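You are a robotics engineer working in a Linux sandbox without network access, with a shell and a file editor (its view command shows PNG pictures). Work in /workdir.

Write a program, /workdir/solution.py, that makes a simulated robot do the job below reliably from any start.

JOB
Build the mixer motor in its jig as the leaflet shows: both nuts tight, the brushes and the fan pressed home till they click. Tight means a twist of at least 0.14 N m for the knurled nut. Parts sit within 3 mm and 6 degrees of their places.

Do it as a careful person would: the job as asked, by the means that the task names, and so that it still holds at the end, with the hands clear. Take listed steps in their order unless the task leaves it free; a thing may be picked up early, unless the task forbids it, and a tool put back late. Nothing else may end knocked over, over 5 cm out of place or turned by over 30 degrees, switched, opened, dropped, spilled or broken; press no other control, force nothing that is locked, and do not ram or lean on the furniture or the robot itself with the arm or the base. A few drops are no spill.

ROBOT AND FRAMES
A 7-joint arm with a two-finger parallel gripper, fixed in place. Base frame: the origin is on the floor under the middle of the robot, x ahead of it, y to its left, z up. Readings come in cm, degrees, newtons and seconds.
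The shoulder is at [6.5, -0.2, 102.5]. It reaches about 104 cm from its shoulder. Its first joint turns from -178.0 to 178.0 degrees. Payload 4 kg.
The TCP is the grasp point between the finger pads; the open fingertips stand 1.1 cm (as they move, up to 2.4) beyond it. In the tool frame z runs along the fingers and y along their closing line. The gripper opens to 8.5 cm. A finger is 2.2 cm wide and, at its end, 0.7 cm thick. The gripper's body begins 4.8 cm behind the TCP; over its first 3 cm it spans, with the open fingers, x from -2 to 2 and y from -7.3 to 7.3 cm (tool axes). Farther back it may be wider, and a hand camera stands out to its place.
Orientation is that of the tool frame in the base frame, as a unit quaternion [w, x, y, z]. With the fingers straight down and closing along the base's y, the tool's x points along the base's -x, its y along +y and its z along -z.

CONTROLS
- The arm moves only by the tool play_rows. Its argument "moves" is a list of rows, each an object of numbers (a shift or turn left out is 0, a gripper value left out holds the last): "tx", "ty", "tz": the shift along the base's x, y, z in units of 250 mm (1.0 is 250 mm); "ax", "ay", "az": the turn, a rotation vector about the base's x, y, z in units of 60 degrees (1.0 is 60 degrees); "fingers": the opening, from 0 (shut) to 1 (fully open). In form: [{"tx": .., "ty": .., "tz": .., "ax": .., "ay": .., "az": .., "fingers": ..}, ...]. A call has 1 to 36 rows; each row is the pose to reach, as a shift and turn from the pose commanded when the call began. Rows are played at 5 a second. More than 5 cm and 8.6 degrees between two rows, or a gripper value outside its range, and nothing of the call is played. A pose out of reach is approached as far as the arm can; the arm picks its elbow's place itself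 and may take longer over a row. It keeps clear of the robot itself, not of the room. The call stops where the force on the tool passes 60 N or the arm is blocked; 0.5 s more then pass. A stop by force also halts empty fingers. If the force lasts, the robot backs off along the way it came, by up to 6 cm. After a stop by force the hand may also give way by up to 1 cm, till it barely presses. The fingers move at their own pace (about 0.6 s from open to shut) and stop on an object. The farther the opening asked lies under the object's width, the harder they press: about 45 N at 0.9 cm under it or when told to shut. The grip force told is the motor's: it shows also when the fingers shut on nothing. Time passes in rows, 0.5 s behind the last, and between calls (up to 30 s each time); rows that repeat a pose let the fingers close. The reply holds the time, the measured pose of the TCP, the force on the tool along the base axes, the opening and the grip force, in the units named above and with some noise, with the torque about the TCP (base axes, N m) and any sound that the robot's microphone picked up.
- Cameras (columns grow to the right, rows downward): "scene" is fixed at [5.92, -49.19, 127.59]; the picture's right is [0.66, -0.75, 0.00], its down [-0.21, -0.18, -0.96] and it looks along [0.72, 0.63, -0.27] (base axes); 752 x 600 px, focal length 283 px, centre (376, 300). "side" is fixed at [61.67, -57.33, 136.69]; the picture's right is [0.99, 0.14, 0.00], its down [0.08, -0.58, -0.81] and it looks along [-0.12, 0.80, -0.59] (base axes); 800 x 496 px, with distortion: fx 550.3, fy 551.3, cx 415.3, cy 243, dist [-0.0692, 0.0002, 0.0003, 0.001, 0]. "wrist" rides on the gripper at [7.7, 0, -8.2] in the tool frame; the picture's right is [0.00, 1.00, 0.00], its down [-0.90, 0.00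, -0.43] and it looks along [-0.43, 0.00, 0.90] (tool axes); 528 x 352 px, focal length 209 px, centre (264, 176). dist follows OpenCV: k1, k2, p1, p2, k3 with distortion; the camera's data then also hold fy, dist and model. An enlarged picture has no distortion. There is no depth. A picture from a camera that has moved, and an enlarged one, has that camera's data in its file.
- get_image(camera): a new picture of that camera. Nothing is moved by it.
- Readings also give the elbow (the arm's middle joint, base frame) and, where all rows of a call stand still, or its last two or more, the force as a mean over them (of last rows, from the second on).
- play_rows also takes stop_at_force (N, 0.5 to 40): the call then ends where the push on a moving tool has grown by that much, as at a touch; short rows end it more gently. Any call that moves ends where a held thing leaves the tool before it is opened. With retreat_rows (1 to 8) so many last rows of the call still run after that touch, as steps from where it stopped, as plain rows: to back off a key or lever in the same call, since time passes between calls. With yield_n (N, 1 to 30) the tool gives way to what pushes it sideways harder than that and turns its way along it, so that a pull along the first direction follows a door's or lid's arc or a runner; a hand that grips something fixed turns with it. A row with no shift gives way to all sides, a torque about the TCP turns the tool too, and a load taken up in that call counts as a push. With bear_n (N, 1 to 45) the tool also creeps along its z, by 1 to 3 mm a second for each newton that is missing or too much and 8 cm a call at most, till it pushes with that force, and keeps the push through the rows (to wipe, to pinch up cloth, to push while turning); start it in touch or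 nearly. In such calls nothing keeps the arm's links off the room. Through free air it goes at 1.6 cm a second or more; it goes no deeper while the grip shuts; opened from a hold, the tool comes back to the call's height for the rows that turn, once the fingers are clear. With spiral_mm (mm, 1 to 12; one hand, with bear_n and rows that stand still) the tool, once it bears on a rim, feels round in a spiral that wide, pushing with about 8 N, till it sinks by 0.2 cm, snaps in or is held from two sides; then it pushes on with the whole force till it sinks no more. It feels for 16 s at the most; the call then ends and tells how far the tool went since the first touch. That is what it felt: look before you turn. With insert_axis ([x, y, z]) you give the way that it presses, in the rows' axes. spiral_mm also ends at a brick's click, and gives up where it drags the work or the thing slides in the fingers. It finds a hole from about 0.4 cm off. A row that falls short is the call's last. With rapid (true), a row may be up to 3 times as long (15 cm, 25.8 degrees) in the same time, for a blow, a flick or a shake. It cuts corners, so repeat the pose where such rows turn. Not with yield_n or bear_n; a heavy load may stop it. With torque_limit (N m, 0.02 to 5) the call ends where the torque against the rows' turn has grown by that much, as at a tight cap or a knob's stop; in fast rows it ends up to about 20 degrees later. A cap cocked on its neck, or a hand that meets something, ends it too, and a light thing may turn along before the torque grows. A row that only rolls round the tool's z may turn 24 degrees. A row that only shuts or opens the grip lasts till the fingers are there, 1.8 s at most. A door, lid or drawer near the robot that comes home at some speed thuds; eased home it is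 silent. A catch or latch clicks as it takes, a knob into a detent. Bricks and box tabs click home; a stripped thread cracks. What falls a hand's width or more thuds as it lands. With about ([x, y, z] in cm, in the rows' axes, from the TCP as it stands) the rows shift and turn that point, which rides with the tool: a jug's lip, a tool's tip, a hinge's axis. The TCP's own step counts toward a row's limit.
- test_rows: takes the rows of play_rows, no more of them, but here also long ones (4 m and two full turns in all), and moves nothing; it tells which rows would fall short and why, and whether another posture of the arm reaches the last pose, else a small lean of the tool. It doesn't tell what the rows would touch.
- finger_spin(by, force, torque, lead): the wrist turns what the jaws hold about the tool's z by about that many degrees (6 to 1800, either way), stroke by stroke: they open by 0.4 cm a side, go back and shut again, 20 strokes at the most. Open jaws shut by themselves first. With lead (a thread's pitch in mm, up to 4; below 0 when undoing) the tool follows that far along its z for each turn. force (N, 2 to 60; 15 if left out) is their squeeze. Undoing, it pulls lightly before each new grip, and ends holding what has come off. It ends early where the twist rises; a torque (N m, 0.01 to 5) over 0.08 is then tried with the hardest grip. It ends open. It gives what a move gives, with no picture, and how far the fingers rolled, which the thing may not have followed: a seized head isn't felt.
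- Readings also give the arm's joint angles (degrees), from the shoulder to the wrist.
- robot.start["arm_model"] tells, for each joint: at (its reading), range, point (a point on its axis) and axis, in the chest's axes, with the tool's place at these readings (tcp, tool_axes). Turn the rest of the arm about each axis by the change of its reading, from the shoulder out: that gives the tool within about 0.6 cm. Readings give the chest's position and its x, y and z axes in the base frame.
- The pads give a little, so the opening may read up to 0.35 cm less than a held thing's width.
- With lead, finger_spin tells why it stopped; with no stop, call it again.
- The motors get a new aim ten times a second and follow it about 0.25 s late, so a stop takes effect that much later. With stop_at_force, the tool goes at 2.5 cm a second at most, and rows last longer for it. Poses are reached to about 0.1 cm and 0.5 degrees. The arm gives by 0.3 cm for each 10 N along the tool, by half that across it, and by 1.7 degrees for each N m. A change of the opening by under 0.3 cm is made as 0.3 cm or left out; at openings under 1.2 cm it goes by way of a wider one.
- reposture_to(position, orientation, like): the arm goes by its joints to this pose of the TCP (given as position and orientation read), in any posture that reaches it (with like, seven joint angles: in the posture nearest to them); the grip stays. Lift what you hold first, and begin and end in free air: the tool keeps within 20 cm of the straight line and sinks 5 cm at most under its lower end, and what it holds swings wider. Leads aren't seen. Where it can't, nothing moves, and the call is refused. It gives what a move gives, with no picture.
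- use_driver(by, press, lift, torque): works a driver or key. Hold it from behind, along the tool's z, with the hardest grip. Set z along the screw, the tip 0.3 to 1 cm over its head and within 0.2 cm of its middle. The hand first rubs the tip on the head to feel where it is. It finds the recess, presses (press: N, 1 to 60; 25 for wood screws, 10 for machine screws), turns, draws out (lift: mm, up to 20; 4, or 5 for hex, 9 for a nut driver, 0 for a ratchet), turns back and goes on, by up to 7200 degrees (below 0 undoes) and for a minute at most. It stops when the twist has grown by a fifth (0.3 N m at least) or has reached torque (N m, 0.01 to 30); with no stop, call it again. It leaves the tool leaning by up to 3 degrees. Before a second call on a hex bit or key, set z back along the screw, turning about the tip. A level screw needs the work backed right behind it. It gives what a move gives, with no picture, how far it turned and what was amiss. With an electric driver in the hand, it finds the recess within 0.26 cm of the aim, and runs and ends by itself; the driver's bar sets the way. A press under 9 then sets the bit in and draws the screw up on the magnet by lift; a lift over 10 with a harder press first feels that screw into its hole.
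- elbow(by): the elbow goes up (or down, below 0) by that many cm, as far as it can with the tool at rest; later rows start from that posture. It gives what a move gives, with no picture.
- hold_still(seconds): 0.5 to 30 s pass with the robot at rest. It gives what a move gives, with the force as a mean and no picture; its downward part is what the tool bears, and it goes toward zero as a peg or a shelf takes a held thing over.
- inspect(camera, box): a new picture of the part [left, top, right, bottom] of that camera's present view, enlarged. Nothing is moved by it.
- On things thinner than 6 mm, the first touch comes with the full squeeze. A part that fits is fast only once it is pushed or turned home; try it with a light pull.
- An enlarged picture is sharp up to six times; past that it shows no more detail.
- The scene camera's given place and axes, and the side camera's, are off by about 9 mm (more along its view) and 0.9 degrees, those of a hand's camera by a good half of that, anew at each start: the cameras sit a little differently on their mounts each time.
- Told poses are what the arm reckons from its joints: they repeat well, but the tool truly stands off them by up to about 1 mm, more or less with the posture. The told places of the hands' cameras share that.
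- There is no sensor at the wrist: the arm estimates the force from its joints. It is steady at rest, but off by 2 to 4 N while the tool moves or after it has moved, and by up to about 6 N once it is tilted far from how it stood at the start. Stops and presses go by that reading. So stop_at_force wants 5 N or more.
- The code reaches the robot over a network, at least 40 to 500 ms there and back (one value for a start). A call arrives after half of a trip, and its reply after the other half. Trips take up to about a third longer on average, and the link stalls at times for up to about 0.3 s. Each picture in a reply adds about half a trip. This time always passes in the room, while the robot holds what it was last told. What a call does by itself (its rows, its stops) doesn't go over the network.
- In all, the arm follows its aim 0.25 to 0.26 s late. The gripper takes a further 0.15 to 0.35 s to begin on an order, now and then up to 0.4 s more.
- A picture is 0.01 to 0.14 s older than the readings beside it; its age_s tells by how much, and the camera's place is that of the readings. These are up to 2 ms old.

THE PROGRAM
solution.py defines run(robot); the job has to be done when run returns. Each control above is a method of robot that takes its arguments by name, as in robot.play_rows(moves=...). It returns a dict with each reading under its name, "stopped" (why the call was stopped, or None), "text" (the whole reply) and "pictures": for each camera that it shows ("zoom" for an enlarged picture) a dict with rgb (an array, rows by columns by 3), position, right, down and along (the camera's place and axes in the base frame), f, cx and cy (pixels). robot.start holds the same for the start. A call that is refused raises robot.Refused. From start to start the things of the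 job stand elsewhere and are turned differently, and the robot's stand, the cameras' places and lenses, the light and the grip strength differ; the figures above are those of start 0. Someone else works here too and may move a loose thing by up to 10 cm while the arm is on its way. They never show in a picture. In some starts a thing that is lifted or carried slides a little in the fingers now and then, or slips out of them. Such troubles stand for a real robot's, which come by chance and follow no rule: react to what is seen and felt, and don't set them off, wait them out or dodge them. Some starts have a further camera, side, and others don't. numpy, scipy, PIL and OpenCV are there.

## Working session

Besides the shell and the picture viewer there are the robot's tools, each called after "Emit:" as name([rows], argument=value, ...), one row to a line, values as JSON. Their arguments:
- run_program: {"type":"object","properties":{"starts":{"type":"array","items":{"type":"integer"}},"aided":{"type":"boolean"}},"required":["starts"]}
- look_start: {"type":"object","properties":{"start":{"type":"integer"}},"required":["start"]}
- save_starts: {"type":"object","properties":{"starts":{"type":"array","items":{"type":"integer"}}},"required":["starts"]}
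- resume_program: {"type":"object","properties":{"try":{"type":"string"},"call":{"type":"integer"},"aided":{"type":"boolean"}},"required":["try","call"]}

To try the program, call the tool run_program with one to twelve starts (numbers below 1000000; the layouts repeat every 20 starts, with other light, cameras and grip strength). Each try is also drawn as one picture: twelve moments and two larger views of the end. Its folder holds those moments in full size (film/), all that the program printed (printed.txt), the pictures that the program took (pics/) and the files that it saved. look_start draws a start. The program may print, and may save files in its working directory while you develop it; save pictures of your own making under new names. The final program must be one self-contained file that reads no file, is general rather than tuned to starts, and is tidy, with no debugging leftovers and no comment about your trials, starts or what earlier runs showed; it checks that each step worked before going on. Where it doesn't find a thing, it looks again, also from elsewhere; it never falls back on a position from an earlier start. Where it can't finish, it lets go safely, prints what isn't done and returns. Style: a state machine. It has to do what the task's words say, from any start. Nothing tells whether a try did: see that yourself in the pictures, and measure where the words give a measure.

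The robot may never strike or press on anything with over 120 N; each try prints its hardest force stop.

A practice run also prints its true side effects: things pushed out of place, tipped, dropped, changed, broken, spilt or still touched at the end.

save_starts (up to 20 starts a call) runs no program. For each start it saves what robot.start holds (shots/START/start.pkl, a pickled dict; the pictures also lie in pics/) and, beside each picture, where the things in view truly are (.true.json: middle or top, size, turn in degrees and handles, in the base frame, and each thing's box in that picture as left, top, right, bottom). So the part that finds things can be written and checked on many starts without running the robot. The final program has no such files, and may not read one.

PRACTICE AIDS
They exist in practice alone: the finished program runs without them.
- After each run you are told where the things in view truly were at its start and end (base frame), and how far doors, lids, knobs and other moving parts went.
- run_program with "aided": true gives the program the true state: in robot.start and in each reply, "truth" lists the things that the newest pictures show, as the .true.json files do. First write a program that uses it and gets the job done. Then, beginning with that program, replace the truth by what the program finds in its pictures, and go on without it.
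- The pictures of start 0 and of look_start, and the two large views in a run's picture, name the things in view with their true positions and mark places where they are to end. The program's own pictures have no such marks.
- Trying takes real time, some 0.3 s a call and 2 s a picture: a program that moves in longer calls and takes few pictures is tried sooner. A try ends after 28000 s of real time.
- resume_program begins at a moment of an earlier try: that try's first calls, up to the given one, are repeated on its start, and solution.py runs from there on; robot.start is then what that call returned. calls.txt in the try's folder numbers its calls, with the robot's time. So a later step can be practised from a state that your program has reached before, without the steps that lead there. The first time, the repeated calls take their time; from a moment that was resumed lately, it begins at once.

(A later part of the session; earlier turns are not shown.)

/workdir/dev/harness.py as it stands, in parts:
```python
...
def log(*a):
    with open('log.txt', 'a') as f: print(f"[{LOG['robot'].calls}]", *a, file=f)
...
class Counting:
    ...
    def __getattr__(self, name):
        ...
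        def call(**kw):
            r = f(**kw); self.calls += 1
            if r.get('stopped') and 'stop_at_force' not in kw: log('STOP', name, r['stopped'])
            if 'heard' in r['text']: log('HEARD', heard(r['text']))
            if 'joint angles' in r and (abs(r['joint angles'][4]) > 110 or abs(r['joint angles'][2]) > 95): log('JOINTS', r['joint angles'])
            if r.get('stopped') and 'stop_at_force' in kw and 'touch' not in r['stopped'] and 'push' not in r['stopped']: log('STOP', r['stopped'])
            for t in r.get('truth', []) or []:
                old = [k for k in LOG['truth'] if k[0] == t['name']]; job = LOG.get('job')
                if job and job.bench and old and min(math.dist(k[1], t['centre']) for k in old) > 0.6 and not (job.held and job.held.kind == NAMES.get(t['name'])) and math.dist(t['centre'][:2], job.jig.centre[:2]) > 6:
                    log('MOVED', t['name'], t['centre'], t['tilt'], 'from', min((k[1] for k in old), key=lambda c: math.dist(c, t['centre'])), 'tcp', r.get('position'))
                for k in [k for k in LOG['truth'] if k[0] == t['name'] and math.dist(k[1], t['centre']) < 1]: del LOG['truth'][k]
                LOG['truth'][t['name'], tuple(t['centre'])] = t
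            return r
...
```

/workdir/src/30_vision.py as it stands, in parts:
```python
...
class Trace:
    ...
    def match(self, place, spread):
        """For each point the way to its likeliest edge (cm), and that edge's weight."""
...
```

Emit:
run_program(starts=[41,42,30,31,32,33,34,35], aided=true)

```text
start 41: the program ran to its end; ended at 1338 s after 625 calls; force stops 0; side effects: none; picture: runs/042_start41/film.png
truly, at the start (base frame, cm): lower bracket middle [32.9, 61.8, 80.3], turned -40.0 degrees; sealed bearing middle [47.8, 29.2, 73.7], turned -48.0 degrees; mixer armature middle [5.2, 72.6, 73.8], turned 47.0 degrees; air baffle middle [2.7, 63.8, 72.8], turned -28.0 degrees; field coil middle [17.5, 49.1, 75.6], turned 8.0 degrees; upper bracket middle [43.2, 55.0, 73.7], turned -57.0 degrees; sealed bearing middle [51.8, 24.7, 73.7], turned -48.0 degrees; spacer sleeve middle [33.0, 31.9, 74.1], turned 58.0 degrees; spacer sleeve middle [59.8, 8.8, 74.1], turned 172.0 degrees; knurled nut middle [51.1, 33.7, 72.8], turned 4.0 degrees; carbon brush middle [60.2, 29.2, 72.7], turned -71.0 degrees; knurled nut middle [60.7, 36.2, 72.8], turned 57.0 degrees; carbon brush middle [68.8, 29.4, 72.7], turned -70.0 degrees; cooling fan middle [53.3, 47.0, 72.8], turned 13.0 degrees; parts board middle [49.1, 22.4, 73.0], turned -48.0 degrees
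truly, at the end (base frame, cm): lower bracket middle [35.2, 42.3, 81.3], turned -46.0 degrees; sealed bearing middle [35.2, 42.3, 75.1], turned -37.0 degrees; mixer armature middle [35.2, 42.3, 82.6], turned -135.0 degrees; air baffle middle [35.2, 42.3, 77.5], turned -46.0 degrees; field coil middle [35.3, 42.3, 80.9], turned 135.0 degrees; upper bracket middle [35.2, 42.3, 86.9], turned -46.0 degrees; sealed bearing middle [35.2, 42.3, 88.9], turned -31.0 degrees; spacer sleeve middle [32.5, 45.1, 85.5], turned 142.0 degrees; spacer sleeve middle [37.9, 39.5, 85.5], turned -92.0 degrees; knurled nut middle [32.5, 45.1, 89.0], turned 48.0 degrees; carbon brush middle [32.9, 40.0, 86.0], turned -46.0 degrees; knurled nut middle [37.9, 39.5, 89.0], turned 105.0 degrees; carbon brush middle [37.6, 44.5, 86.0], turned 134.0 degrees; cooling fan middle [35.2, 42.3, 90.9], turned 75.0 degrees; parts board middle [49.1, 22.4, 73.0], turned -48.0 degrees; drilled block middle [18.2, 67.7, 73.2], turned -45.0 degrees
done 14 None

start 42: the program ran to its end; ended at 1025 s after 519 calls; force stops 0; side effects: none; picture: runs/042_start42/film.png
truly, at the start (base frame, cm): lower bracket middle [8.2, 80.3, 80.3], turned -126.0 degrees; sealed bearing middle [44.1, 33.1, 73.7], turned -34.0 degrees; mixer armature middle [30.6, 62.4, 73.8], turned -123.0 degrees; air baffle middle [2.5, 67.0, 72.8], turned -34.0 degrees; field coil middle [19.9, 60.4, 75.6], turned 147.0 degrees; upper bracket middle [48.3, 54.6, 73.7], turned -106.0 degrees; sealed bearing middle [49.1, 29.8, 73.7], turned -34.0 degrees; spacer sleeve middle [47.8, 26.2, 74.9], turned 175.0 degrees; spacer sleeve middle [26.1, 40.5, 72.6], turned -44.0 degrees; knurled nut middle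 [39.6, 50.5, 72.8], turned -28.0 degrees; carbon brush middle [51.3, 40.3, 72.7], turned -22.0 degrees; knurled nut middle [21.4, 44.7, 72.8], turned 73.0 degrees; carbon brush middle [58.5, 34.2, 72.7], turned -47.0 degrees; cooling fan middle [66.4, 33.2, 72.8], turned 58.0 degrees; parts board middle [47.1, 26.9, 73.0], turned -34.0 degrees; drilled block middle [14.7, 71.3, 73.2], turned -45.0 degrees
truly, at the end (base frame, cm): lower bracket middle [31.6, 45.8, 81.3], turned 135.0 degrees; sealed bearing middle [31.6, 45.8, 75.1], turned -14.0 degrees; mixer armature middle [52.3, 42.5, 73.8], turned 117.0 degrees; air baffle middle [31.6, 45.8, 77.5], turned -45.0 degrees; field coil middle [31.5, 45.8, 80.9], turned 135.0 degrees; upper bracket middle [53.1, 58.9, 73.7], turned -160.0 degrees; sealed bearing middle [49.1, 29.8, 73.7], turned -34.0 degrees; spacer sleeve middle [47.8, 26.2, 74.9], turned 175.0 degrees; spacer sleeve middle [61.8, 15.9, 72.6], turned 119.0 degrees; knurled nut middle [38.9, 49.0, 73.0], turned 59.0 degrees; carbon brush middle [51.7, 39.4, 72.7], turned -44.0 degrees; knurled nut middle [21.4, 44.7, 72.8], turned 73.0 degrees; carbon brush middle [58.5, 34.2, 72.7], turned -47.0 degrees; cooling fan middle [66.4, 33.2, 72.8], turned 58.0 degrees; parts board middle [47.1, 26.9, 73.0], turned -34.0 degrees
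done 5 None

start 30: the program ran to its end; ended at 755 s after 401 calls; force stops 0; side effects: mix armature is still touched; picture: runs/042_start30/film.png
truly, at the start (base frame, cm): lower bracket middle [13.7, 54.1, 80.3], turned 123.0 degrees; sealed bearing middle [50.8, 28.0, 73.7], turned -44.0 degrees; mixer armature middle [29.7, 55.7, 73.8], turned 24.0 degrees; air baffle middle [44.6, 57.7, 72.8], turned -158.0 degrees; field coil middle [27.4, 48.7, 75.6], turned -52.0 degrees; upper bracket middle [69.2, 10.9, 73.7], turned -19.0 degrees; sealed bearing middle [55.2, 23.8, 73.7], turned -44.0 degrees; spacer sleeve middle [36.8, 31.1, 74.1], turned 99.0 degrees; spacer sleeve middle [48.0, 50.2, 74.1], turned 116.0 degrees; knurled nut middle [70.6, 31.8, 72.8], turned -82.0 degrees; carbon brush middle [59.0, 33.4, 72.7], turned -24.0 degrees; knurled nut middle [53.6, 18.3, 73.6], turned 49.0 degrees; carbon brush middle [63.6, 31.4, 72.7], turned -24.0 degrees; cooling fan middle [62.4, 35.3, 72.8], turned -26.0 degrees; parts board middle [52.8, 21.3, 73.0], turned -44.0 degrees
truly, at the end (base frame, cm): lower bracket middle [38.8, 38.8, 81.4], turned 135.0 degrees; sealed bearing middle [38.7, 38.8, 75.2], turned -45.0 degrees; mixer armature middle [38.8, 38.9, 85.5], turned -168.0 degrees; air baffle middle [40.4, 39.6, 76.9], turned -73.0 degrees; field coil middle [38.8, 38.8, 81.0], turned -45.0 degrees; upper bracket middle [69.2, 10.9, 73.7], turned -19.0 degrees; sealed bearing middle [55.2, 23.8, 73.7], turned -44.0 degrees; spacer sleeve middle [36.8, 31.1, 74.1], turned 99.0 degrees; spacer sleeve middle [48.0, 50.2, 74.1], turned 116.0 degrees; knurled nut middle [70.6, 31.8, 72.8], turned -82.0 degrees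; carbon brush middle [59.0, 33.4, 72.7], turned -24.0 degrees; knurled nut middle [53.6, 18.3, 73.6], turned 49.0 degrees; carbon brush middle [63.6, 31.4, 72.7], turned -24.0 degrees; cooling fan middle [62.4, 35.3, 72.8], turned -26.0 degrees; parts board middle [52.8, 21.3, 73.0], turned -44.0 degrees; drilled block middle [21.1, 64.3, 73.2], turned -18.0 degrees
done 4 recover

start 31: the program ran to its end; ended at 1520 s after 760 calls; force stops 0; side effects: none; picture: runs/042_start31/film.png
truly, at the start (base frame, cm): lower bracket middle [28.4, 53.2, 80.3], turned -149.0 degrees; sealed bearing middle [48.5, 30.3, 73.7], turned -41.0 degrees; mixer armature middle [47.1, 51.6, 73.8], turned 153.0 degrees; air baffle middle [4.5, 70.6, 72.8], turned -91.0 degrees; field coil middle [19.7, 47.1, 75.6], turned -41.0 degrees; upper bracket middle [38.5, 61.3, 73.7], turned 65.0 degrees; sealed bearing middle [53.1, 26.4, 73.7], turned -41.0 degrees; spacer sleeve middle [38.0, 28.1, 74.1], turned -22.0 degrees; spacer sleeve middle [47.1, 41.1, 74.1], turned -113.0 degrees; knurled nut middle [40.6, 51.6, 72.8], turned 11.0 degrees; carbon brush middle [54.9, 42.1, 72.7], turned -44.0 degrees; knurled nut middle [62.1, 45.7, 72.8], turned -96.0 degrees; carbon brush middle [64.7, 35.9, 72.7], turned -48.0 degrees; cooling fan middle [67.1, 17.9, 72.8], turned 120.0 degrees; parts board middle [50.8, 23.7, 73.0], turned -41.0 degrees
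truly, at the end (base frame, cm): lower bracket middle [35.2, 42.3, 81.3], turned 134.0 degrees; sealed bearing middle [35.2, 42.3, 75.1], turned -17.0 degrees; mixer armature middle [35.2, 42.3, 82.6], turned -136.0 degrees; air baffle middle [35.2, 42.2, 77.5], turned -46.0 degrees; field coil middle [35.2, 42.2, 80.9], turned -46.0 degrees; upper bracket middle [35.2, 42.3, 86.9], turned 134.0 degrees; sealed bearing middle [35.2, 42.3, 88.8], turned 18.0 degrees; spacer sleeve middle [32.5, 45.1, 85.5], turned 40.0 degrees; spacer sleeve middle [38.0, 39.5, 85.5], turned -56.0 degrees; knurled nut middle [37.9, 39.5, 89.0], turned 35.0 degrees; carbon brush middle [37.6, 44.6, 86.0], turned 134.0 degrees; knurled nut middle [32.5, 45.1, 89.0], turned -54.0 degrees; carbon brush middle [32.9, 40.0, 86.0], turned -46.0 degrees; cooling fan middle [35.2, 42.3, 90.9], turned -165.0 degrees; parts board middle [50.8, 23.7, 73.0], turned -41.0 degrees; drilled block middle [18.2, 67.7, 73.2], turned -45.0 degrees
done 14 None

start 32: the program ran to its end; ended at 1640 s after 740 calls; force stops 0; side effects: none; picture: runs/042_start32/film.png
truly, at the start (base frame, cm): lower bracket middle [29.6, 51.6, 80.3], turned -104.0 degrees; sealed bearing middle [50.9, 26.3, 73.7], turned -47.0 degrees; mixer armature middle [33.4, 66.4, 73.8], turned -167.0 degrees; air baffle middle [13.8, 71.1, 72.8], turned 60.0 degrees; field coil middle [45.8, 51.0, 75.6], turned -45.0 degrees; upper bracket middle [36.1, 30.1, 73.7], turned 79.0 degrees; sealed bearing middle [55.0, 21.9, 73.7], turned -47.0 degrees; spacer sleeve middle [49.0, 29.2, 74.9], turned 160.0 degrees; spacer sleeve middle [62.5, 5.7, 74.1], turned -127.0 degrees; knurled nut middle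 [58.1, 31.1, 72.8], turned -94.0 degrees; carbon brush middle [64.6, 26.2, 72.7], turned -33.0 degrees; knurled nut middle [66.4, 31.9, 72.8], turned -115.0 degrees; carbon brush middle [67.8, 23.9, 72.7], turned -29.0 degrees; cooling fan middle [71.8, 15.4, 72.8], turned 159.0 degrees; parts board middle [52.5, 19.5, 73.0], turned -47.0 degrees
truly, at the end (base frame, cm): lower bracket middle [38.7, 38.8, 81.3], turned -46.0 degrees; sealed bearing middle [38.7, 38.8, 75.1], turned -90.0 degrees; mixer armature middle [38.7, 38.8, 82.6], turned -134.0 degrees; air baffle middle [38.8, 38.7, 77.5], turned 134.0 degrees; field coil middle [38.8, 38.7, 80.9], turned -46.0 degrees; upper bracket middle [38.8, 38.8, 86.9], turned -46.0 degrees; sealed bearing middle [38.7, 38.8, 88.8], turned -11.0 degrees; spacer sleeve middle [36.0, 41.6, 85.5], turned -129.0 degrees; spacer sleeve middle [41.4, 35.9, 85.5], turned -30.0 degrees; knurled nut middle [36.0, 41.6, 89.0], turned -45.0 degrees; carbon brush middle [36.4, 36.5, 86.0], turned -46.0 degrees; knurled nut middle [41.5, 36.0, 89.0], turned -63.0 degrees; carbon brush middle [41.1, 41.0, 86.0], turned 134.0 degrees; cooling fan middle [38.7, 38.8, 90.9], turned -105.0 degrees; parts board middle [52.3, 19.5, 73.0], turned -46.0 degrees; drilled block middle [21.8, 64.2, 73.2], turned -45.0 degrees
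done 14 None

start 33: the program ran to its end; ended at 524 s after 299 calls; force stops 1, the hardest at 60 N; side effects: mix field is still touched; picture: runs/042_start33/film.png
truly, at the start (base frame, cm): lower bracket middle [57.7, 47.0, 80.3], turned -27.0 degrees; sealed bearing middle [43.3, 26.1, 73.7], turned -86.0 degrees; mixer armature middle [36.2, 73.3, 73.8], turned -64.0 degrees; field coil middle [43.5, 58.8, 75.6], turned 17.0 degrees; upper bracket middle [55.6, 22.4, 73.7], turned -89.0 degrees; sealed bearing middle [43.7, 20.1, 73.7], turned -86.0 degrees; spacer sleeve middle [58.8, 39.5, 74.1], turned 68.0 degrees; spacer sleeve middle [45.9, 5.5, 74.1], turned 19.0 degrees; knurled nut middle [71.4, 6.9, 72.8], turned -94.0 degrees; carbon brush middle [50.3, 14.9, 72.7], turned -107.0 degrees; knurled nut middle [34.7, 18.1, 73.6], turned 147.0 degrees; carbon brush middle [62.7, 15.3, 72.7], turned -110.0 degrees; cooling fan middle [66.3, 14.7, 73.1], turned 145.0 degrees; parts board middle [40.2, 19.8, 73.0], turned -86.0 degrees
truly, at the end (base frame, cm): lower bracket middle [45.1, 40.2, 81.5], turned -91.0 degrees; sealed bearing middle [44.9, 40.0, 75.3], turned -78.0 degrees; mixer armature middle [36.2, 73.3, 73.8], turned -64.0 degrees; air baffle middle [45.1, 40.1, 78.1], turned -91.0 degrees; field coil middle [45.1, 40.2, 81.5], turned 89.0 degrees; upper bracket middle [55.6, 22.4, 73.7], turned -89.0 degrees; sealed bearing middle [43.7, 20.1, 73.7], turned -86.0 degrees; spacer sleeve middle [58.8, 39.5, 74.1], turned 68.0 degrees; spacer sleeve middle [45.9, 5.5, 74.1], turned 19.0 degrees; knurled nut middle [71.4, 6.9, 72.8], turned -94.0 degrees; carbon brush middle [50.3, 14.9, 72.7], turned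 -107.0 degrees; knurled nut middle [34.7, 18.1, 73.6], turned 147.0 degrees; carbon brush middle [62.7, 15.3, 72.7], turned -110.0 degrees; cooling fan middle [66.3, 14.7, 73.1], turned 145.0 degrees; parts board middle [40.2, 19.8, 73.0], turned -86.0 degrees; drilled block middle [50.8, 70.0, 73.2], turned -90.0 degrees
done 3 recover

start 34: the program ran to its end; ended at 886 s after 435 calls; force stops 0; side effects: mix head is still touched; picture: runs/042_start34/film.png
truly, at the start (base frame, cm): lower bracket middle [24.0, 75.3, 80.3], turned 118.0 degrees; sealed bearing middle [37.7, 37.7, 73.7], turned -45.0 degrees; mixer armature middle [31.7, 66.0, 73.8], turned -167.0 degrees; air baffle middle [2.8, 68.3, 72.8], turned -51.0 degrees; field coil middle [15.5, 58.4, 75.6], turned 47.0 degrees; upper bracket middle [46.0, 52.8, 73.7], turned 31.0 degrees; sealed bearing middle [41.9, 33.4, 73.7], turned -45.0 degrees; spacer sleeve middle [49.2, 60.3, 74.1], turned -53.0 degrees; spacer sleeve middle [17.7, 46.2, 74.1], turned -175.0 degrees; knurled nut middle [16.0, 50.3, 72.8], turned -50.0 degrees; carbon brush middle [47.6, 39.3, 72.7], turned -13.0 degrees; knurled nut middle [35.4, 53.7, 72.8], turned 157.0 degrees; carbon brush middle [53.2, 39.0, 72.7], turned -44.0 degrees; cooling fan middle [58.0, 23.7, 72.8], turned 4.0 degrees; parts board middle [39.5, 31.0, 73.0], turned -45.0 degrees
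truly, at the end (base frame, cm): lower bracket middle [28.2, 49.5, 81.4], turned 135.0 degrees; sealed bearing middle [28.1, 49.4, 75.2], turned -20.0 degrees; mixer armature middle [28.1, 49.5, 82.7], turned 136.0 degrees; air baffle middle [28.1, 49.5, 77.6], turned -45.0 degrees; field coil middle [28.1, 49.5, 80.9], turned 135.0 degrees; upper bracket middle [28.2, 49.6, 87.3], turned 135.0 degrees; sealed bearing middle [41.9, 33.4, 73.7], turned -45.0 degrees; spacer sleeve middle [30.9, 46.8, 85.5], turned -1.0 degrees; spacer sleeve middle [25.4, 52.3, 85.5], turned -146.0 degrees; knurled nut middle [16.0, 50.3, 72.8], turned -50.0 degrees; carbon brush middle [47.6, 39.3, 72.7], turned -13.0 degrees; knurled nut middle [35.4, 53.7, 72.8], turned 157.0 degrees; carbon brush middle [53.2, 39.0, 72.7], turned -44.0 degrees; cooling fan middle [58.0, 23.7, 72.8], turned 4.0 degrees; parts board middle [39.5, 31.0, 73.0], turned -45.0 degrees; drilled block middle [11.1, 74.8, 73.2], turned -45.0 degrees
done 7 recover

start 35: the program ran to its end; ended at 292 s after 194 calls; force stops 0; side effects: none; picture: runs/042_start35/film.png
truly, at the start (base frame, cm): lower bracket middle [28.2, 64.2, 80.3], turned -118.0 degrees; sealed bearing middle [43.0, 28.2, 73.7], turned -45.0 degrees; mixer armature middle [5.2, 72.8, 73.8], turned 133.0 degrees; air baffle middle [-0.1, 64.2, 72.9], turned 61.0 degrees; field coil middle [19.4, 45.4, 75.6], turned -110.0 degrees; upper bracket middle [38.8, 53.1, 73.7], turned -45.0 degrees; sealed bearing middle [47.2, 23.9, 73.7], turned -45.0 degrees; spacer sleeve middle [61.2, 21.2, 74.1], turned 41.0 degrees; spacer sleeve middle [26.6, 32.4, 74.1], turned 62.0 degrees; knurled nut middle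 [76.7, 32.7, 72.8], turned -166.0 degrees; carbon brush middle [62.0, 32.8, 72.7], turned -32.0 degrees; knurled nut middle [32.5, 22.0, 72.8], turned -153.0 degrees; carbon brush middle [59.6, 24.7, 72.7], turned -50.0 degrees; cooling fan middle [48.9, 8.0, 72.8], turned -54.0 degrees; parts board middle [44.8, 21.4, 73.0], turned -45.0 degrees; drilled block middle [14.7, 64.2, 73.2], turned -45.0 degrees
truly, at the end (base frame, cm): lower bracket middle [31.6, 38.7, 81.3], turned 135.0 degrees; sealed bearing middle [31.7, 38.7, 75.1], turned -6.0 degrees; mixer armature middle [5.2, 72.8, 73.8], turned 133.0 degrees; air baffle middle [-0.1, 64.2, 72.9], turned 61.0 degrees; field coil middle [19.4, 45.4, 75.6], turned -110.0 degrees; upper bracket middle [38.8, 53.1, 73.7], turned -45.0 degrees; sealed bearing middle [47.2, 23.9, 73.7], turned -45.0 degrees; spacer sleeve middle [61.2, 21.2, 74.1], turned 41.0 degrees; spacer sleeve middle [26.6, 32.4, 74.1], turned 62.0 degrees; knurled nut middle [76.7, 32.7, 72.8], turned -166.0 degrees; carbon brush middle [62.0, 32.8, 72.7], turned -32.0 degrees; knurled nut middle [32.5, 22.0, 72.8], turned -153.0 degrees; carbon brush middle [59.6, 24.7, 72.7], turned -50.0 degrees; cooling fan middle [48.9, 8.0, 72.8], turned -54.0 degrees; drilled block middle [14.7, 64.2, 73.2], turned -45.0 degrees
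done 2 None
```

```bash
cd /workdir && for s in 41 31 32 42 30 33 34 35; do echo "--- $s"; grep -h "TROUBLE\|MOVED\|LOST\|STOP\|JOINTS\|stock \|thud\|Error" runs/042_start$s/log.txt | cut -c1-190 | awk '!/JOINTS/ || n++<2' | head -14; done
```

```text
--- 41
[68] == take_stock lower bracket t=51
[68] stock boar0.4 bloc0.1 arma0.2 fiel0.1 lowe0.2 uppe0.2 air 0.3 fan0.3 slee0.1 bear0.1 bear0.2 nut0.1 nut0.2 slee0.1 brus0.1 brus0.1 missing []
[91] STOP stopped in row 2: the force on the tool changed by as much as was asked; the commanded pose now lies on the row's line, as far along as the tool got
[124] STOP stopped in row 10: the force on the tool changed by as much as was asked; the commanded pose now lies on the row's line, as far along as the tool got
[125] STOP stopped in row 5: the force on the tool changed by as much as was asked; the commanded pose now lies on the row's line, as far along as the tool got
[135] STOP stopped in row 5: the force on the tool changed by as much as was asked; the commanded pose now lies on the row's line, as far along as the tool got
[244] STOP stopped in row 35: the force on the tool changed by as much as was asked; the commanded pose now lies on the row's line, as far along as the tool got
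[245] STOP stopped in row 2: the force on the tool changed by as much as was asked; the commanded pose now lies on the row's line, as far along as the tool got
[274] STOP stopped in row 21: the force on the tool changed by as much as was asked; the commanded pose now lies on the row's line, as far along as the tool got
[303] STOP stopped in row 21: the force on the tool changed by as much as was asked; the commanded pose now lies on the row's line, as far along as the tool got
[304] STOP stopped in row 2: the force on the tool changed by as much as was asked; the commanded pose now lies on the row's line, as far along as the tool got
[335] STOP stopped in row 13: the force on the tool changed by as much as was asked; the commanded pose now lies on the row's line, as far along as the tool got
[366] STOP stopped in row 3: the force on the tool changed by as much as was asked; the commanded pose now lies on the row's line, as far along as the tool got
[376] STOP stopped in row 8: the force on the tool changed by as much as was asked; the commanded pose now lies on the row's line, as far along as the tool got
--- 31
[68] == take_stock lower bracket t=50
[68] stock boar0.1 bloc0.2 arma0.3 fiel0.3 lowe0.3 uppe0.1 air 0.3 fan0.2 bear0.1 bear0.3 nut0.2 nut0.2 slee0.0 brus0.1 slee0.1 brus0.4 missing []
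[91] STOP stopped in row 2: the force on the tool changed by as much as was asked; the commanded pose now lies on the row's line, as far along as the tool got
[122] STOP stopped in row 7: the force on the tool changed by as much as was asked; the commanded pose now lies on the row's line, as far along as the tool got
[123] STOP stopped in row 5: the force on the tool changed by as much as was asked; the commanded pose now lies on the row's line, as far along as the tool got
[133] STOP stopped in row 8: the force on the tool changed by as much as was asked; the commanded pose now lies on the row's line, as far along as the tool got
[160] MOVED air baffle [7.5, 76.8, 72.8] 0 from (4.5, 70.6, 72.8) tcp [4.41, 70.48, 79.21]
[161] TROUBLE in pick: the air baffle is no longer there 
[167] TROUBLE in choose: the air baffle is not where it was seen 
[218] == take_stock air baffle t=308
[218] stock air 0.3 missing []
[270] STOP stopped in row 2: the force on the tool changed by as much as was asked; the commanded pose now lies on the row's line, as far along as the tool got
[271] STOP stopped in row 2: the force on the tool changed by as much as was asked; the commanded pose now lies on the row's line, as far along as the tool got
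[328] STOP stopped in row 35: the force on the tool changed by as much as was asked; the commanded pose now lies on the row's line, as far along as the tool got
--- 32
[68] == take_stock lower bracket t=54
[68] stock boar0.2 bloc0.1 arma0.6 fiel0.3 lowe0.1 uppe0.1 air 0.4 fan0.3 slee0.3 bear0.1 nut0.4 bear0.1 nut0.2 slee0.3 brus0.1 brus0.2 missing []
[114] TROUBLE in pick: the fingers missed the bearing 
[142] STOP stopped in row 9: the force on the tool changed by as much as was asked; the commanded pose now lies on the row's line, as far along as the tool got
[143] STOP stopped in row 5: the force on the tool changed by as much as was asked; the commanded pose now lies on the row's line, as far along as the tool got
[153] STOP stopped in row 6: the force on the tool changed by as much as was asked; the commanded pose now lies on the row's line, as far along as the tool got
[177] MOVED air baffle [17.6, 79.3, 72.8] 0 from (13.8, 71.1, 72.8) tcp [13.44, 70.73, 79.15]
[178] TROUBLE in pick: the air baffle is no longer there 
[184] TROUBLE in choose: the air baffle is not where it was seen 
[235] == take_stock air baffle t=344
[235] stock air 0.1 missing []
[310] STOP stopped in row 36: the force on the tool changed by as much as was asked; the commanded pose now lies on the row's line, as far along as the tool got
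[311] STOP stopped in row 5: the force on the tool changed by as much as was asked; the commanded pose now lies on the row's line, as far along as the tool got
[312] STOP stopped in row 2: the force on the tool changed by as much as was asked; the commanded pose now lies on the row's line, as far along as the tool got
--- 42
[68] == take_stock lower bracket t=58
[68] stock boar0.1 bloc0.4 arma0.4 fiel0.5 lowe0.5 uppe0.3 air 0.2 fan0.3 nut0.3 bear0.3 slee0.3 bear0.1 slee0.3 brus0.5 nut0.3 brus0.4 missing []
[124] STOP stopped in row 10: the force on the tool changed by as much as was asked; the commanded pose now lies on the row's line, as far along as the tool got
[125] STOP stopped in row 5: the force on the tool changed by as much as was asked; the commanded pose now lies on the row's line, as far along as the tool got
[135] STOP stopped in row 7: the force on the tool changed by as much as was asked; the commanded pose now lies on the row's line, as far along as the tool got
[187] MOVED field coil [13.2, 59.1, 75.6] 0 from (19.9, 60.4, 75.6) tcp [19.74, 60.46, 82.14]
[188] TROUBLE in pick: the field coil is no longer there 
[194] TROUBLE in choose: the field coil is not where it was seen 
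[245] == take_stock field coil t=396
[245] stock fiel0.4 missing []
[271] STOP stopped in row 36: the force on the tool changed by as much as was asked; the commanded pose now lies on the row's line, as far along as the tool got
[272] STOP stopped in row 3: the force on the tool changed by as much as was asked; the commanded pose now lies on the row's line, as far along as the tool got
[275] STOP stopped in row 9: the force on the tool changed by as much as was asked; the commanded pose now lies on the row's line, as far along as the tool got
[276] STOP stopped in row 5: the force on the tool changed by as much as was asked; the commanded pose now lies on the row's line, as far along as the tool got
--- 30
[68] == take_stock lower bracket t=57
[68] stock boar0.1 bloc0.1 arma0.3 fiel0.3 lowe0.2 uppe0.1 air 0.2 fan0.2 nut0.2 slee0.1 bear0.1 bear0.3 slee0.1 nut0.3 brus0.3 brus0.2 missing []
[122] STOP stopped in row 10: the force on the tool changed by as much as was asked; the commanded pose now lies on the row's line, as far along as the tool got
[123] STOP stopped in row 5: the force on the tool changed by as much as was asked; the commanded pose now lies on the row's line, as far along as the tool got
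[133] STOP stopped in row 7: the force on the tool changed by as much as was asked; the commanded pose now lies on the row's line, as far along as the tool got
[173] STOP stopped in row 9: the force on the tool changed by as much as was asked; the commanded pose now lies on the row's line, as far along as the tool got
[174] STOP stopped in row 7: the force on the tool changed by as much as was asked; the commanded pose now lies on the row's line, as far along as the tool got
[177] STOP stopped in row 8: the force on the tool changed by as much as was asked; the commanded pose now lies on the row's line, as far along as the tool got
[178] STOP stopped in row 6: the force on the tool changed by as much as was asked; the commanded pose now lies on the row's line, as far along as the tool got
[181] STOP stopped in row 9: the force on the tool changed by as much as was asked; the commanded pose now lies on the row's line, as far along as the tool got
[182] STOP stopped in row 6: the force on the tool changed by as much as was asked; the commanded pose now lies on the row's line, as far along as the tool got
[185] STOP stopped in row 8: the force on the tool changed by as much as was asked; the commanded pose now lies on the row's line, as far along as the tool got
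[186] STOP stopped in row 7: the force on the tool changed by as much as was asked; the commanded pose now lies on the row's line, as far along as the tool got
[189] STOP stopped in row 9: the force on the tool changed by as much as was asked; the commanded pose now lies on the row's line, as far along as the tool got
--- 33
[65] == take_stock lower bracket t=49
[65] stock boar0.1 bloc0.1 arma0.4 fiel0.3 lowe0.3 uppe0.1 air 0.2 fan0.4 nut0.3 slee0.3 slee0.2 bear0.2 nut0.2 bear0.3 brus0.2 brus0.2 missing []
[119] STOP stopped in row 9: the force on the tool changed by as much as was asked; the commanded pose now lies on the row's line, as far along as the tool got
[121] STOP stopped in row 2: the force on the tool changed by as much as was asked; the commanded pose now lies on the row's line, as far along as the tool got
[131] STOP stopped in row 5: the force on the tool changed by as much as was asked; the commanded pose now lies on the row's line, as far along as the tool got
[141] STOP play_rows stopped in row 2: the force on the tool passed its limit at 60 N (the readings are from after the stop); the commanded pose is now the measured one
[212] STOP stopped in row 34: the force on the tool changed by as much as was asked; the commanded pose now lies on the row's line, as far along as the tool got
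[213] STOP stopped in row 3: the force on the tool changed by as much as was asked; the commanded pose now lies on the row's line, as far along as the tool got
[216] STOP stopped in row 8: the force on the tool changed by as much as was asked; the commanded pose now lies on the row's line, as far along as the tool got
[217] STOP stopped in row 5: the force on the tool changed by as much as was asked; the commanded pose now lies on the row's line, as far along as the tool got
[220] STOP stopped in row 8: the force on the tool changed by as much as was asked; the commanded pose now lies on the row's line, as far along as the tool got
[221] STOP stopped in row 6: the force on the tool changed by as much as was asked; the commanded pose now lies on the row's line, as far along as the tool got
[224] STOP stopped in row 8: the force on the tool changed by as much as was asked; the commanded pose now lies on the row's line, as far along as the tool got
[225] STOP stopped in row 6: the force on the tool changed by as much as was asked; the commanded pose now lies on the row's line, as far along as the tool got
--- 34
[68] == take_stock lower bracket t=55
[68] stock boar0.2 bloc0.2 arma0.2 fiel0.2 lowe0.2 uppe0.3 air 0.4 fan0.3 nut0.2 nut0.3 bear0.3 slee0.1 bear0.2 slee0.2 brus0.5 brus0.1 missing []
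[93] STOP stopped in row 2: the force on the tool changed by as much as was asked; the commanded pose now lies on the row's line, as far along as the tool got
[124] STOP stopped in row 2: the force on the tool changed by as much as was asked; the commanded pose now lies on the row's line, as far along as the tool got
[134] STOP stopped in row 5: the force on the tool changed by as much as was asked; the commanded pose now lies on the row's line, as far along as the tool got
[210] STOP stopped in row 2: the force on the tool changed by as much as was asked; the commanded pose now lies on the row's line, as far along as the tool got
[211] STOP stopped in row 3: the force on the tool changed by as much as was asked; the commanded pose now lies on the row's line, as far along as the tool got
[271] JOINTS [73.9, 34.5, -8.9, 129.9, 131.1, 41.3, -159.9]
[271] STOP stopped in row 35: the force on the tool changed by as much as was asked; the commanded pose now lies on the row's line, as far along as the tool got
[272] JOINTS [73.6, 34.7, -9.4, 130.2, 131.1, 42.0, -160.7]
[272] STOP stopped in row 2: the force on the tool changed by as much as was asked; the commanded pose now lies on the row's line, as far along as the tool got
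[301] STOP stopped in row 20: the force on the tool changed by as much as was asked; the commanded pose now lies on the row's line, as far along as the tool got
[370] STOP stopped in row 11: the force on the tool changed by as much as was asked; the commanded pose now lies on the row's line, as far along as the tool got
[371] STOP stopped in row 3: the force on the tool changed by as much as was asked; the commanded pose now lies on the row's line, as far along as the tool got
--- 35
[74] == take_stock lower bracket t=52
[74] stock boar0.3 bloc0.1 arma0.3 fiel0.2 lowe0.2 uppe0.1 air 0.1 fan0.1 nut0.4 slee0.2 slee0.0 bear0.3 bear0.3 nut0.2 brus0.0 brus0.1 missing []
[129] STOP stopped in row 10: the force on the tool changed by as much as was asked; the commanded pose now lies on the row's line, as far along as the tool got
[130] STOP stopped in row 4: the force on the tool changed by as much as was asked; the commanded pose now lies on the row's line, as far along as the tool got
[139] STOP stopped in row 4: the force on the tool changed by as much as was asked; the commanded pose now lies on the row's line, as far along as the tool got
[155] JOINTS [28.5, 36.1, -43.7, 94.1, -152.3, -61.0, 86.1]
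[156] JOINTS [28.5, 36.2, -43.7, 94.2, -152.2, -60.9, 86.0]
[164] TROUBLE in choose: the arm fell short 
[167] TROUBLE in choose: the arm fell short 
[170] TROUBLE in choose: the arm fell short 
[173] TROUBLE in choose: the arm fell short 
[176] TROUBLE in choose: the arm fell short 
[179] TROUBLE in choose: the arm fell short 
[182] TROUBLE in choose: the arm fell short 
```

```bash
cd /workdir && sed -i "s/'touch' not in r\['stopped'\] and 'push' not in r\['stopped'\]/'changed by as much' not in r['stopped']/" dev/harness.py && cat > lg <<'E'
#!/bin/bash
# lg run start from to [grep -v pattern] [width]
d=/workdir/runs/$1_start$2
awk -v a=${3:-0} -v b=${4:-99999} '{ if (match($0,/^\[[0-9]+\]/)) n=substr($0,2,RLENGTH-2)+0; if (n>=a && n<=b) print }' $d/log.txt | grep -v "changed by as much" | grep -v "${5:-^$}" | grep -v '^\[[0-9]*\] == \(pick\|bring\|insert\|release\|verify\|plan\)' | sed 's/  */ /g; s/\[ /[/g; s/ \]/]/g' | cut -c1-${6:-170}
E
cat > tr <<'E'
#!/bin/bash
# tr run : troubles of all starts
for d in /workdir/runs/$1_start*; do echo "--- ${d##*start}: $(tail -1 $d/printed.txt | cut -c1-150)"; grep -h "TROUBLE\|MOVED\|LOST\|STOP\|JOINTS\|thud\|Error\|SLID" $d/log.txt | grep -v "changed by as much" | cut -c1-${3:-130} | awk '!/JOINTS/ || n++<1' | head -${2:-8}; done
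E
chmod +x tr; ./tr 042 7; echo; ./lg 042 30 140 230 "held up"
```

```text
--- 30: done 4 recover
[401] TROUBLE in insert: stuck 
    raise RuntimeError("recover with a thing in the hand")
RuntimeError: recover with a thing in the hand
--- 31: done 14 None
[160] MOVED air baffle [7.5, 76.8, 72.8] 0 from (4.5, 70.6, 72.8) tcp [4.41, 70.48, 79.21]
[161] TROUBLE in pick: the air baffle is no longer there 
[167] TROUBLE in choose: the air baffle is not where it was seen 
[522] STOP finger_spin the twist at the wrist rose to the torque asked for
[554] STOP finger_spin the twist at the wrist rose to the torque asked for
--- 32: done 14 None
[114] TROUBLE in pick: the fingers missed the bearing 
[177] MOVED air baffle [17.6, 79.3, 72.8] 0 from (13.8, 71.1, 72.8) tcp [13.44, 70.73, 79.15]
[178] TROUBLE in pick: the air baffle is no longer there 
[184] TROUBLE in choose: the air baffle is not where it was seen 
[554] STOP finger_spin the twist at the wrist rose to the torque asked for
[587] STOP finger_spin the twist at the wrist rose to the torque asked for
--- 33: done 3 recover
[141] STOP play_rows stopped in row 2: the force on the tool passed its limit at 60 N (the readings are from after the stop); the 
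[299] TROUBLE in insert: stuck 
    raise RuntimeError("recover with a thing in the hand")
RuntimeError: recover with a thing in the hand
--- 34: done 7 recover
[271] JOINTS [73.9, 34.5, -8.9, 129.9, 131.1, 41.3, -159.9]
[435] TROUBLE in insert: stuck 
    raise RuntimeError("recover with a thing in the hand")
RuntimeError: recover with a thing in the hand
--- 35: done 2 None
[155] JOINTS [28.5, 36.1, -43.7, 94.1, -152.3, -61.0, 86.1]
[164] TROUBLE in choose: the arm fell short 
[167] TROUBLE in choose: the arm fell short 
[170] TROUBLE in choose: the arm fell short 
[173] TROUBLE in choose: the arm fell short 
[176] TROUBLE in choose: the arm fell short 
[179] TROUBLE in choose: the arm fell short 
--- 41: done 14 None
[432] STOP finger_spin the twist at the wrist rose to the torque asked for
[467] STOP finger_spin the twist at the wrist rose to the torque asked for
--- 42: done 5 None
[187] MOVED field coil [13.2, 59.1, 75.6] 0 from (19.9, 60.4, 75.6) tcp [19.74, 60.46, 82.14]
[188] TROUBLE in pick: the field coil is no longer there 
[194] TROUBLE in choose: the field coil is not where it was seen 
[320] JOINTS [63.6, 36.8, -32.8, 131.1, 112.6, 70.5, -154.8]
[392] MOVED upper bracket [53.1, 58.9, 73.8] 1 from (48.3, 54.6, 73.7) tcp [30.14, 44.95, 87.21]
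[393] MOVED mixer armature [52.3, 42.5, 73.8] 90 from (47.6, 51.8, 74.1) tcp [30.26, 44.84, 90.59]
[393] MOVED knurled nut [38.9, 49.0, 73.0] 90 from (39.6, 50.1, 73.0) tcp [30.26, 44.84, 90.59]

[140] push short=0.01 off=[0.01 0. -0.] force=[-5.6 -3.8 25.8] sound=[]
[141] push short=0.01 off=[0.02 0. -0.] force=[-7.1 -6.7 32.2] sound=[]
[142] push short=-0.00 off=[0.02 0. -0.] force=[-7.7 -7.6 36.] sound=[]
[143] push short=-0.00 off=[0.02 0. -0.] force=[-8.7 -8.7 39.8] sound=[]
[144] seated off=[0.01 -0. 0.03]
[150] anchor x=[0.03 0. -0.07 -0. -0.01 0.02] share=0.55
[150] anchor x=[-0.04 -0.08 -0. 0.02 -0.01 0.08] share=0.62
[151] verified bearing share 0.76 at [38.74 38.85 75.01] moved [0.01 0.02 -0.03] rot [0.52 -0.21 -0.] TRUE [38.8, 38.8, 75.1] tilt 0 local=[0.01 -0.02 1.67] tilt=0.52
[151] == choose air baffle t=283
[156] located air baffle share 0.61 at [44.51 57.72 72.83] moved [0.03 -0.08 0.2] rot [-0. -0. -0.02] TRUE [44.6, 57.7, 72.8] tilt 0 flat=True
[156] grasp kind=air baffle staging=False pitch=0 hold=[0. 0. 2.71] polar=[56.28 69.39 74.69 -0. -0. -33.91]
[158] pre-grasp air baffle share 0.65 at [44.55 57.72 72.79] moved [0.03 -0. -0.04] rot [0.01 -0.11 0.04] 
[160] closed width=6.07 want=6.10 force=[-0.9 1.5 2.] err=[-0. 0.01 -0.05]
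[161] in hand air baffle share 0.59 at [44.53 57.68 72.77] moved [-0.02 -0.03 -0.02] rot [-0.05 0.03 -0.09] x=[-0.01 -0.03 -0.01 0.03 -0.04 -0.11]
[163] in hand air baffle share 0.59 at [44.48 57.65 76.77] moved [-0.05 -0.03 4.] rot [-0.1 0.33 0.06] x=[-0.02 -0. -0.02 0.02 -0.34 0.06]
[163] placing cost=0.76 drop=3.00 polar=[49.89 50.77 79.28 0.08 -0.19 85.96]
[165] in hand air baffle share 0.43 at [38.77 38.86 91.04] moved [-5.71 -18.79 14.27] rot [0.08 0.05 112.52] x=[0.01 0. 0.03 0.02 -0.1 -0.29]
[166] anchor x=[0.03 -0.05 -0. -0.01 0. 0.02] share=0.58
[172] aimed errs=[0. 0.02 0.07 0.06 0.07 0.04]
[202] inserted short=2.79 force=[0.4 1.9 0.] off=[0.07 -0.05 2.79] sound=[]
[209] anchor x=[-0.07 -0.1 -0.04 0. -0.03 0.11] share=0.55
[209] anchor x=[-0.06 0.03 -0.06 0.03 -0.05 0.1] share=0.44
[210] verified air baffle share 0.14 at [38.66 38.84 77.51] moved [-0.07 0.01 0.07] rot [-0.75 0.14 0.88] TRUE [39.5, 39.2, 76.9] tilt 12 local=[0.05 0.05 3.67] tilt=0.81
[210] == choose field coil t=386
[215] located field coil share 0.44 at [27.33 48.76 75.58] moved [0.04 -0.04 0.2] rot [-0. -0. 1.14] TRUE [27.4, 48.7, 75.6] tilt 0 flat=True
[215] grasp kind=field coil staging=False pitch=0 hold=[0. 0. 5.7] polar=[66.36 53.21 77.68 -0. -0. 61.88]
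[217] pre-grasp field coil share 0.49 at [27.3 48.83 75.57] moved [-0.03 0.07 -0.01] rot [0.11 -0.04 -0.35] 
[222] closed width=5.52 want=5.50 force=[0.6 0. 2.6] err=[0.02 -0.04 0.07]
[223] in hand field coil share 0.52 at [27.35 48.84 75.54] moved [0.06 0.01 -0.03] rot [0.13 -0.14 -0.] x=[0.05 0.01 -0.01 -0.14 0.02 0.01]
[225] in hand field coil share 0.63 at [27.26 48.7 79.41] moved [-0.09 -0.14 3.88] rot [-0.56 0.16 0.17] x=[0.01 -0.03 -0.03 0.36 -0.24 0.16]
[225] placing cost=0.11 drop=0 polar=[49.87 50.76 83.07 0.17 -0.21 85.76]
[227] in hand field coil share 0.58 at [38.69 38.79 94.13] moved [11.43 -9.91 14.71] rot [-0.16 -0.16 7.09] x=[0.01 -0.01 -0.03 0.18 -0.21 -0.05]
[228] anchor x=[-0.03 -0.03 0. -0. 0. 0.03] share=0.39
```

```bash
cd /workdir && ./lg 042 30 165 203 "^$" 120; cat dev/mont.py; ls runs/042_start30/n01[6-9]* runs/042_start30/n02[01]*; for s in 41 31 32 42 33 34; do ./lg 042 $s | grep -A12 "placing.*drop=[23]" | grep "placing\|held up\|inserted\|verified air\|hand air" | cut -c1-150; done
```

```text
[165] in hand air baffle share 0.43 at [38.77 38.86 91.04] moved [-5.71 -18.79 14.27] rot [0.08 0.05 112.52] x=[0.01 0. 
[166] anchor x=[0.03 -0.05 -0. -0.01 0. 0.02] share=0.58
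[172] aimed errs=[0. 0.02 0.07 0.06 0.07 0.04]
[174] held up short=11.63 force=[0. 0. 0.8] tries=0
[178] held up short=11.55 force=[-1.7 1.5 -0.4] tries=1
[182] held up short=11.60 force=[-0.3 0.7 -1.] tries=2
[186] held up short=11.62 force=[0. -0.5 -0.2] tries=3
[190] held up short=11.62 force=[-0.9 0.8 -0.3] tries=4
[194] held up short=11.60 force=[-1.3 2. 0.] tries=5
[198] held up short=11.63 force=[-2. 0.3 -0.3] tries=6
[202] inserted short=2.79 force=[0.4 1.9 0.] off=[0.07 -0.05 2.79] sound=[]
import sys, cv2, numpy as np
# mont.py out cols scale files...
out,cols,sc=sys.argv[1],int(sys.argv[2]),float(sys.argv[3]); fs=sys.argv[4:]
ims=[cv2.imread(f) for f in fs]
h,w=ims[0].shape[:2]; h=int(h*sc); w=int(w*sc)
ims=[cv2.resize(i,(w,h),interpolation=cv2.INTER_CUBIC if sc>1 else cv2.INTER_AREA) for i in ims]
for i,f in zip(ims,fs): cv2.putText(i,f.split('/')[-1][:-4],(4,14),0,0.45,(0,255,255),1)
while len(ims)%cols: ims.append(np.zeros_like(ims[0]))
cv2.imwrite(out,np.vstack([np.hstack(ims[i:i+cols]) for i in range(0,len(ims),cols)]))
runs/042_start30/n0161_inhand.jpg
runs/042_start30/n0163_inhand.jpg
runs/042_start30/n0165_inhand.jpg
runs/042_start30/n0166_anchor.jpg
runs/042_start30/n0209_anchor.jpg
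runs/042_start30/n0210_verified.jpg
runs/042_start30/n0215_located.jpg
runs/042_start30/n0217_pre-grasp.jpg
[166] placing cost=0.71 drop=3.00 polar=[55.23 51.45 79.24 -0.19 -0.06 80.]
[168] in hand air baffle share 0.61 at [35.27 42.3 91.09] moved [32.52 -21.53 14.31] rot [0.33 0.13 -16.95] x=[-0. -0. -0. -0.11 -0.01 0.09]
[175] inserted short=2.91 force=[-1.9 -1.1 1.3] off=[0.01 0.01 2.91] sound=[]
[183] verified air baffle share 0.66 at [35.33 42.32 77.39] moved [0.02 0.05 0.02] rot [-0.4 0.07 0.18] TRUE [35.3, 42.3, 77.5] tilt 0 local=[0.02 -0.
[232] placing cost=1.69 drop=3.00 polar=[55.5 51.45 79.46 10.02 -2.15 78.64]
[234] in hand air baffle share 0.65 at [35.24 42.23 91.06] moved [27.83 -34.54 14.2] rot [0.11 0.23 44.33] x=[0.01 0.01 -0.01 0.09 -0.01 -0.17]
[240] inserted short=3.00 force=[0.7 1.2 0.2] off=[0.02 -0.04 3.] sound=[]
[248] verified air baffle share 0.65 at [35.25 42.22 77.45] moved [0.04 -0.03 0.02] rot [-0.45 0.26 -0.12] TRUE [35.3, 42.2, 77.5] tilt 0 local=[0.06 
[270] placing cost=0.70 drop=3.00 polar=[49.91 50.82 79.35 0.09 0.2 85.2]
[272] in hand air baffle share 0.62 at [38.7 38.77 91.05] moved [11.77 -13.12 14.27] rot [0.34 0.36 74.93] x=[0.01 0. -0.02 0. -0.13 0.17]
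[279] inserted short=3.02 force=[-0.5 0.7 1.5] off=[0. 0.04 3.02] sound=[]
[287] verified air baffle share 0.65 at [38.65 38.87 77.42] moved [-0.03 0.04 0.01] rot [0.05 -0.04 -0.2] TRUE [38.7, 38.8, 77.5] tilt 0 local=[0.05 -
[165] placing cost=0.65 drop=3.00 polar=[60.99 52.42 79.4 0.25 -0.12 75.68]
[167] in hand air baffle share 0.63 at [31.48 45.81 91.07] moved [29.15 -21.27 14.33] rot [-0.02 0. -11.02] x=[-0. 0. 0.01 -0.08 0.03 -0.09]
[173] inserted short=3.05 force=[-0.5 -0.1 0.8] off=[-0.03 -0.03 3.05] sound=[]
[181] verified air baffle share 0.69 at [31.41 45.83 77.46] moved [-0.05 -0.02 0.04] rot [0.11 -0.08 -0.07] TRUE [31.6, 45.8, 77.5] tilt 0 local=[-0.0
[173] placing cost=0.64 drop=3.00 polar=[46.02 55.78 79.3 0.09 -0.4 43.89]
[175] in hand air baffle share 0.59 at [44.73 40.06 91.04] moved [10.6 -6.02 14.27] rot [0.16 0.13 -38.16] x=[-0. -0. -0. -0.13 -0.06 0.03]
[181] inserted short=2.99 force=[-0.8 1.8 0.7] off=[-0.04 -0.01 2.99] sound=[]
[189] verified air baffle share 0.66 at [44.77 40.14 77.43] moved [0. 0.08 0.03] rot [-0.22 0. 0.06] TRUE [44.8, 40.1, 77.5] tilt 0 local=[0.08 -0. 3.
[167] placing cost=0.67 drop=3.00 polar=[65.67 54.02 79.3 0.1 0.35 69.9]
[169] in hand air baffle share 0.60 at [28.23 49.26 91.2] moved [25.36 -18.99 14.58] rot [-0.49 -0.15 5.74] x=[0. -0.01 -0.01 -0.06 -0.08 0.05]
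[175] inserted short=3.03 force=[-2.7 1.1 2.1] off=[-0. -0.02 3.03] sound=[]
[184] verified air baffle share 0.65 at [28.16 49.23 77.42] moved [-0.08 0.02 0.01] rot [-0.15 -0.33 -0.23] TRUE [28.1, 49.3, 77.5] tilt 0 local=[0.06
```

```bash
cd /workdir && python - <<'E'
import cv2,numpy as np
d='runs/042_start30/'
a=[cv2.imread(d+f) for f in ('n0165_inhand.jpg','n0166_anchor.jpg')]; b=cv2.imread(d+'n0210_verified.jpg')
cv2.imwrite('/tmp/m1.png',np.vstack([np.hstack(a),b]))
E
./lg 042 30 0 112 "push" 175 | tail -14
```

```text
[84] anchor x=[0.01 -0.04 -0.01 -0.02 0.01 -0.] share=0.67
[90] aimed errs=[0.12 0.13 0.15 0.18 0.1 0.05]
[92] inserted short=-0.01 force=[-2.2 -0.7 4.4] off=[0.04 0.03 -0.02] sound=[]
[99] anchor x=[0.03 -0.01 -0.01 -0.01 0.02 -0.04] share=0.82
[99] anchor x=[0.02 -0.06 -0.01 -0. -0.03 0.01] share=0.77
[100] verified lower bracket share 0.55 at [38.74 38.84 81.39] moved [0.05 0.05 0.06] rot [-0.22 0.11 0.01] TRUE [38.8, 38.8, 81.3] tilt 0 local=[-0.02 -0.04 0.06] tilt=0.25
[100] == choose lower bearing t=208
[105] located bearing share 0.56 at [50.84 28.02 73.73] moved [-0.05 0.03 -0.] rot [0. -0. -2.61] TRUE [50.8, 28.0, 73.7] tilt 0 flat=True
[105] grasp kind=bearing staging=False pitch=35 hold=[-0.4 -0.47 2.89] polar=[31.82 52.28 76.27 9.16 -33.78 15.17]
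[107] pre-grasp bearing share 0.67 at [50.87 28.07 73.73] moved [0.03 0.04 -0.01] rot [0.01 -0.01 0.] 
[109] closed width=2.21 want=2.20 force=[-1.2 1. -1.6] err=[-0.02 -0. -0.02]
[110] in hand bearing share 0.80 at [50.85 28.02 73.7] moved [-0.02 -0.04 -0.03] rot [-0.02 0.04 -0.03] x=[-0.02 -0.05 -0. 0.01 0.01 0.]
[112] in hand bearing share 0.84 at [50.86 27.95 77.56] moved [0.02 -0.07 3.87] rot [-0.35 0.31 -0.01] x=[-0.01 -0.01 -0.15 -0. -0.47 -0.]
[112] placing cost=0.42 drop=0.16 polar=[49.94 50.2 77.7 -2.89 -35.29 -4.4]
```

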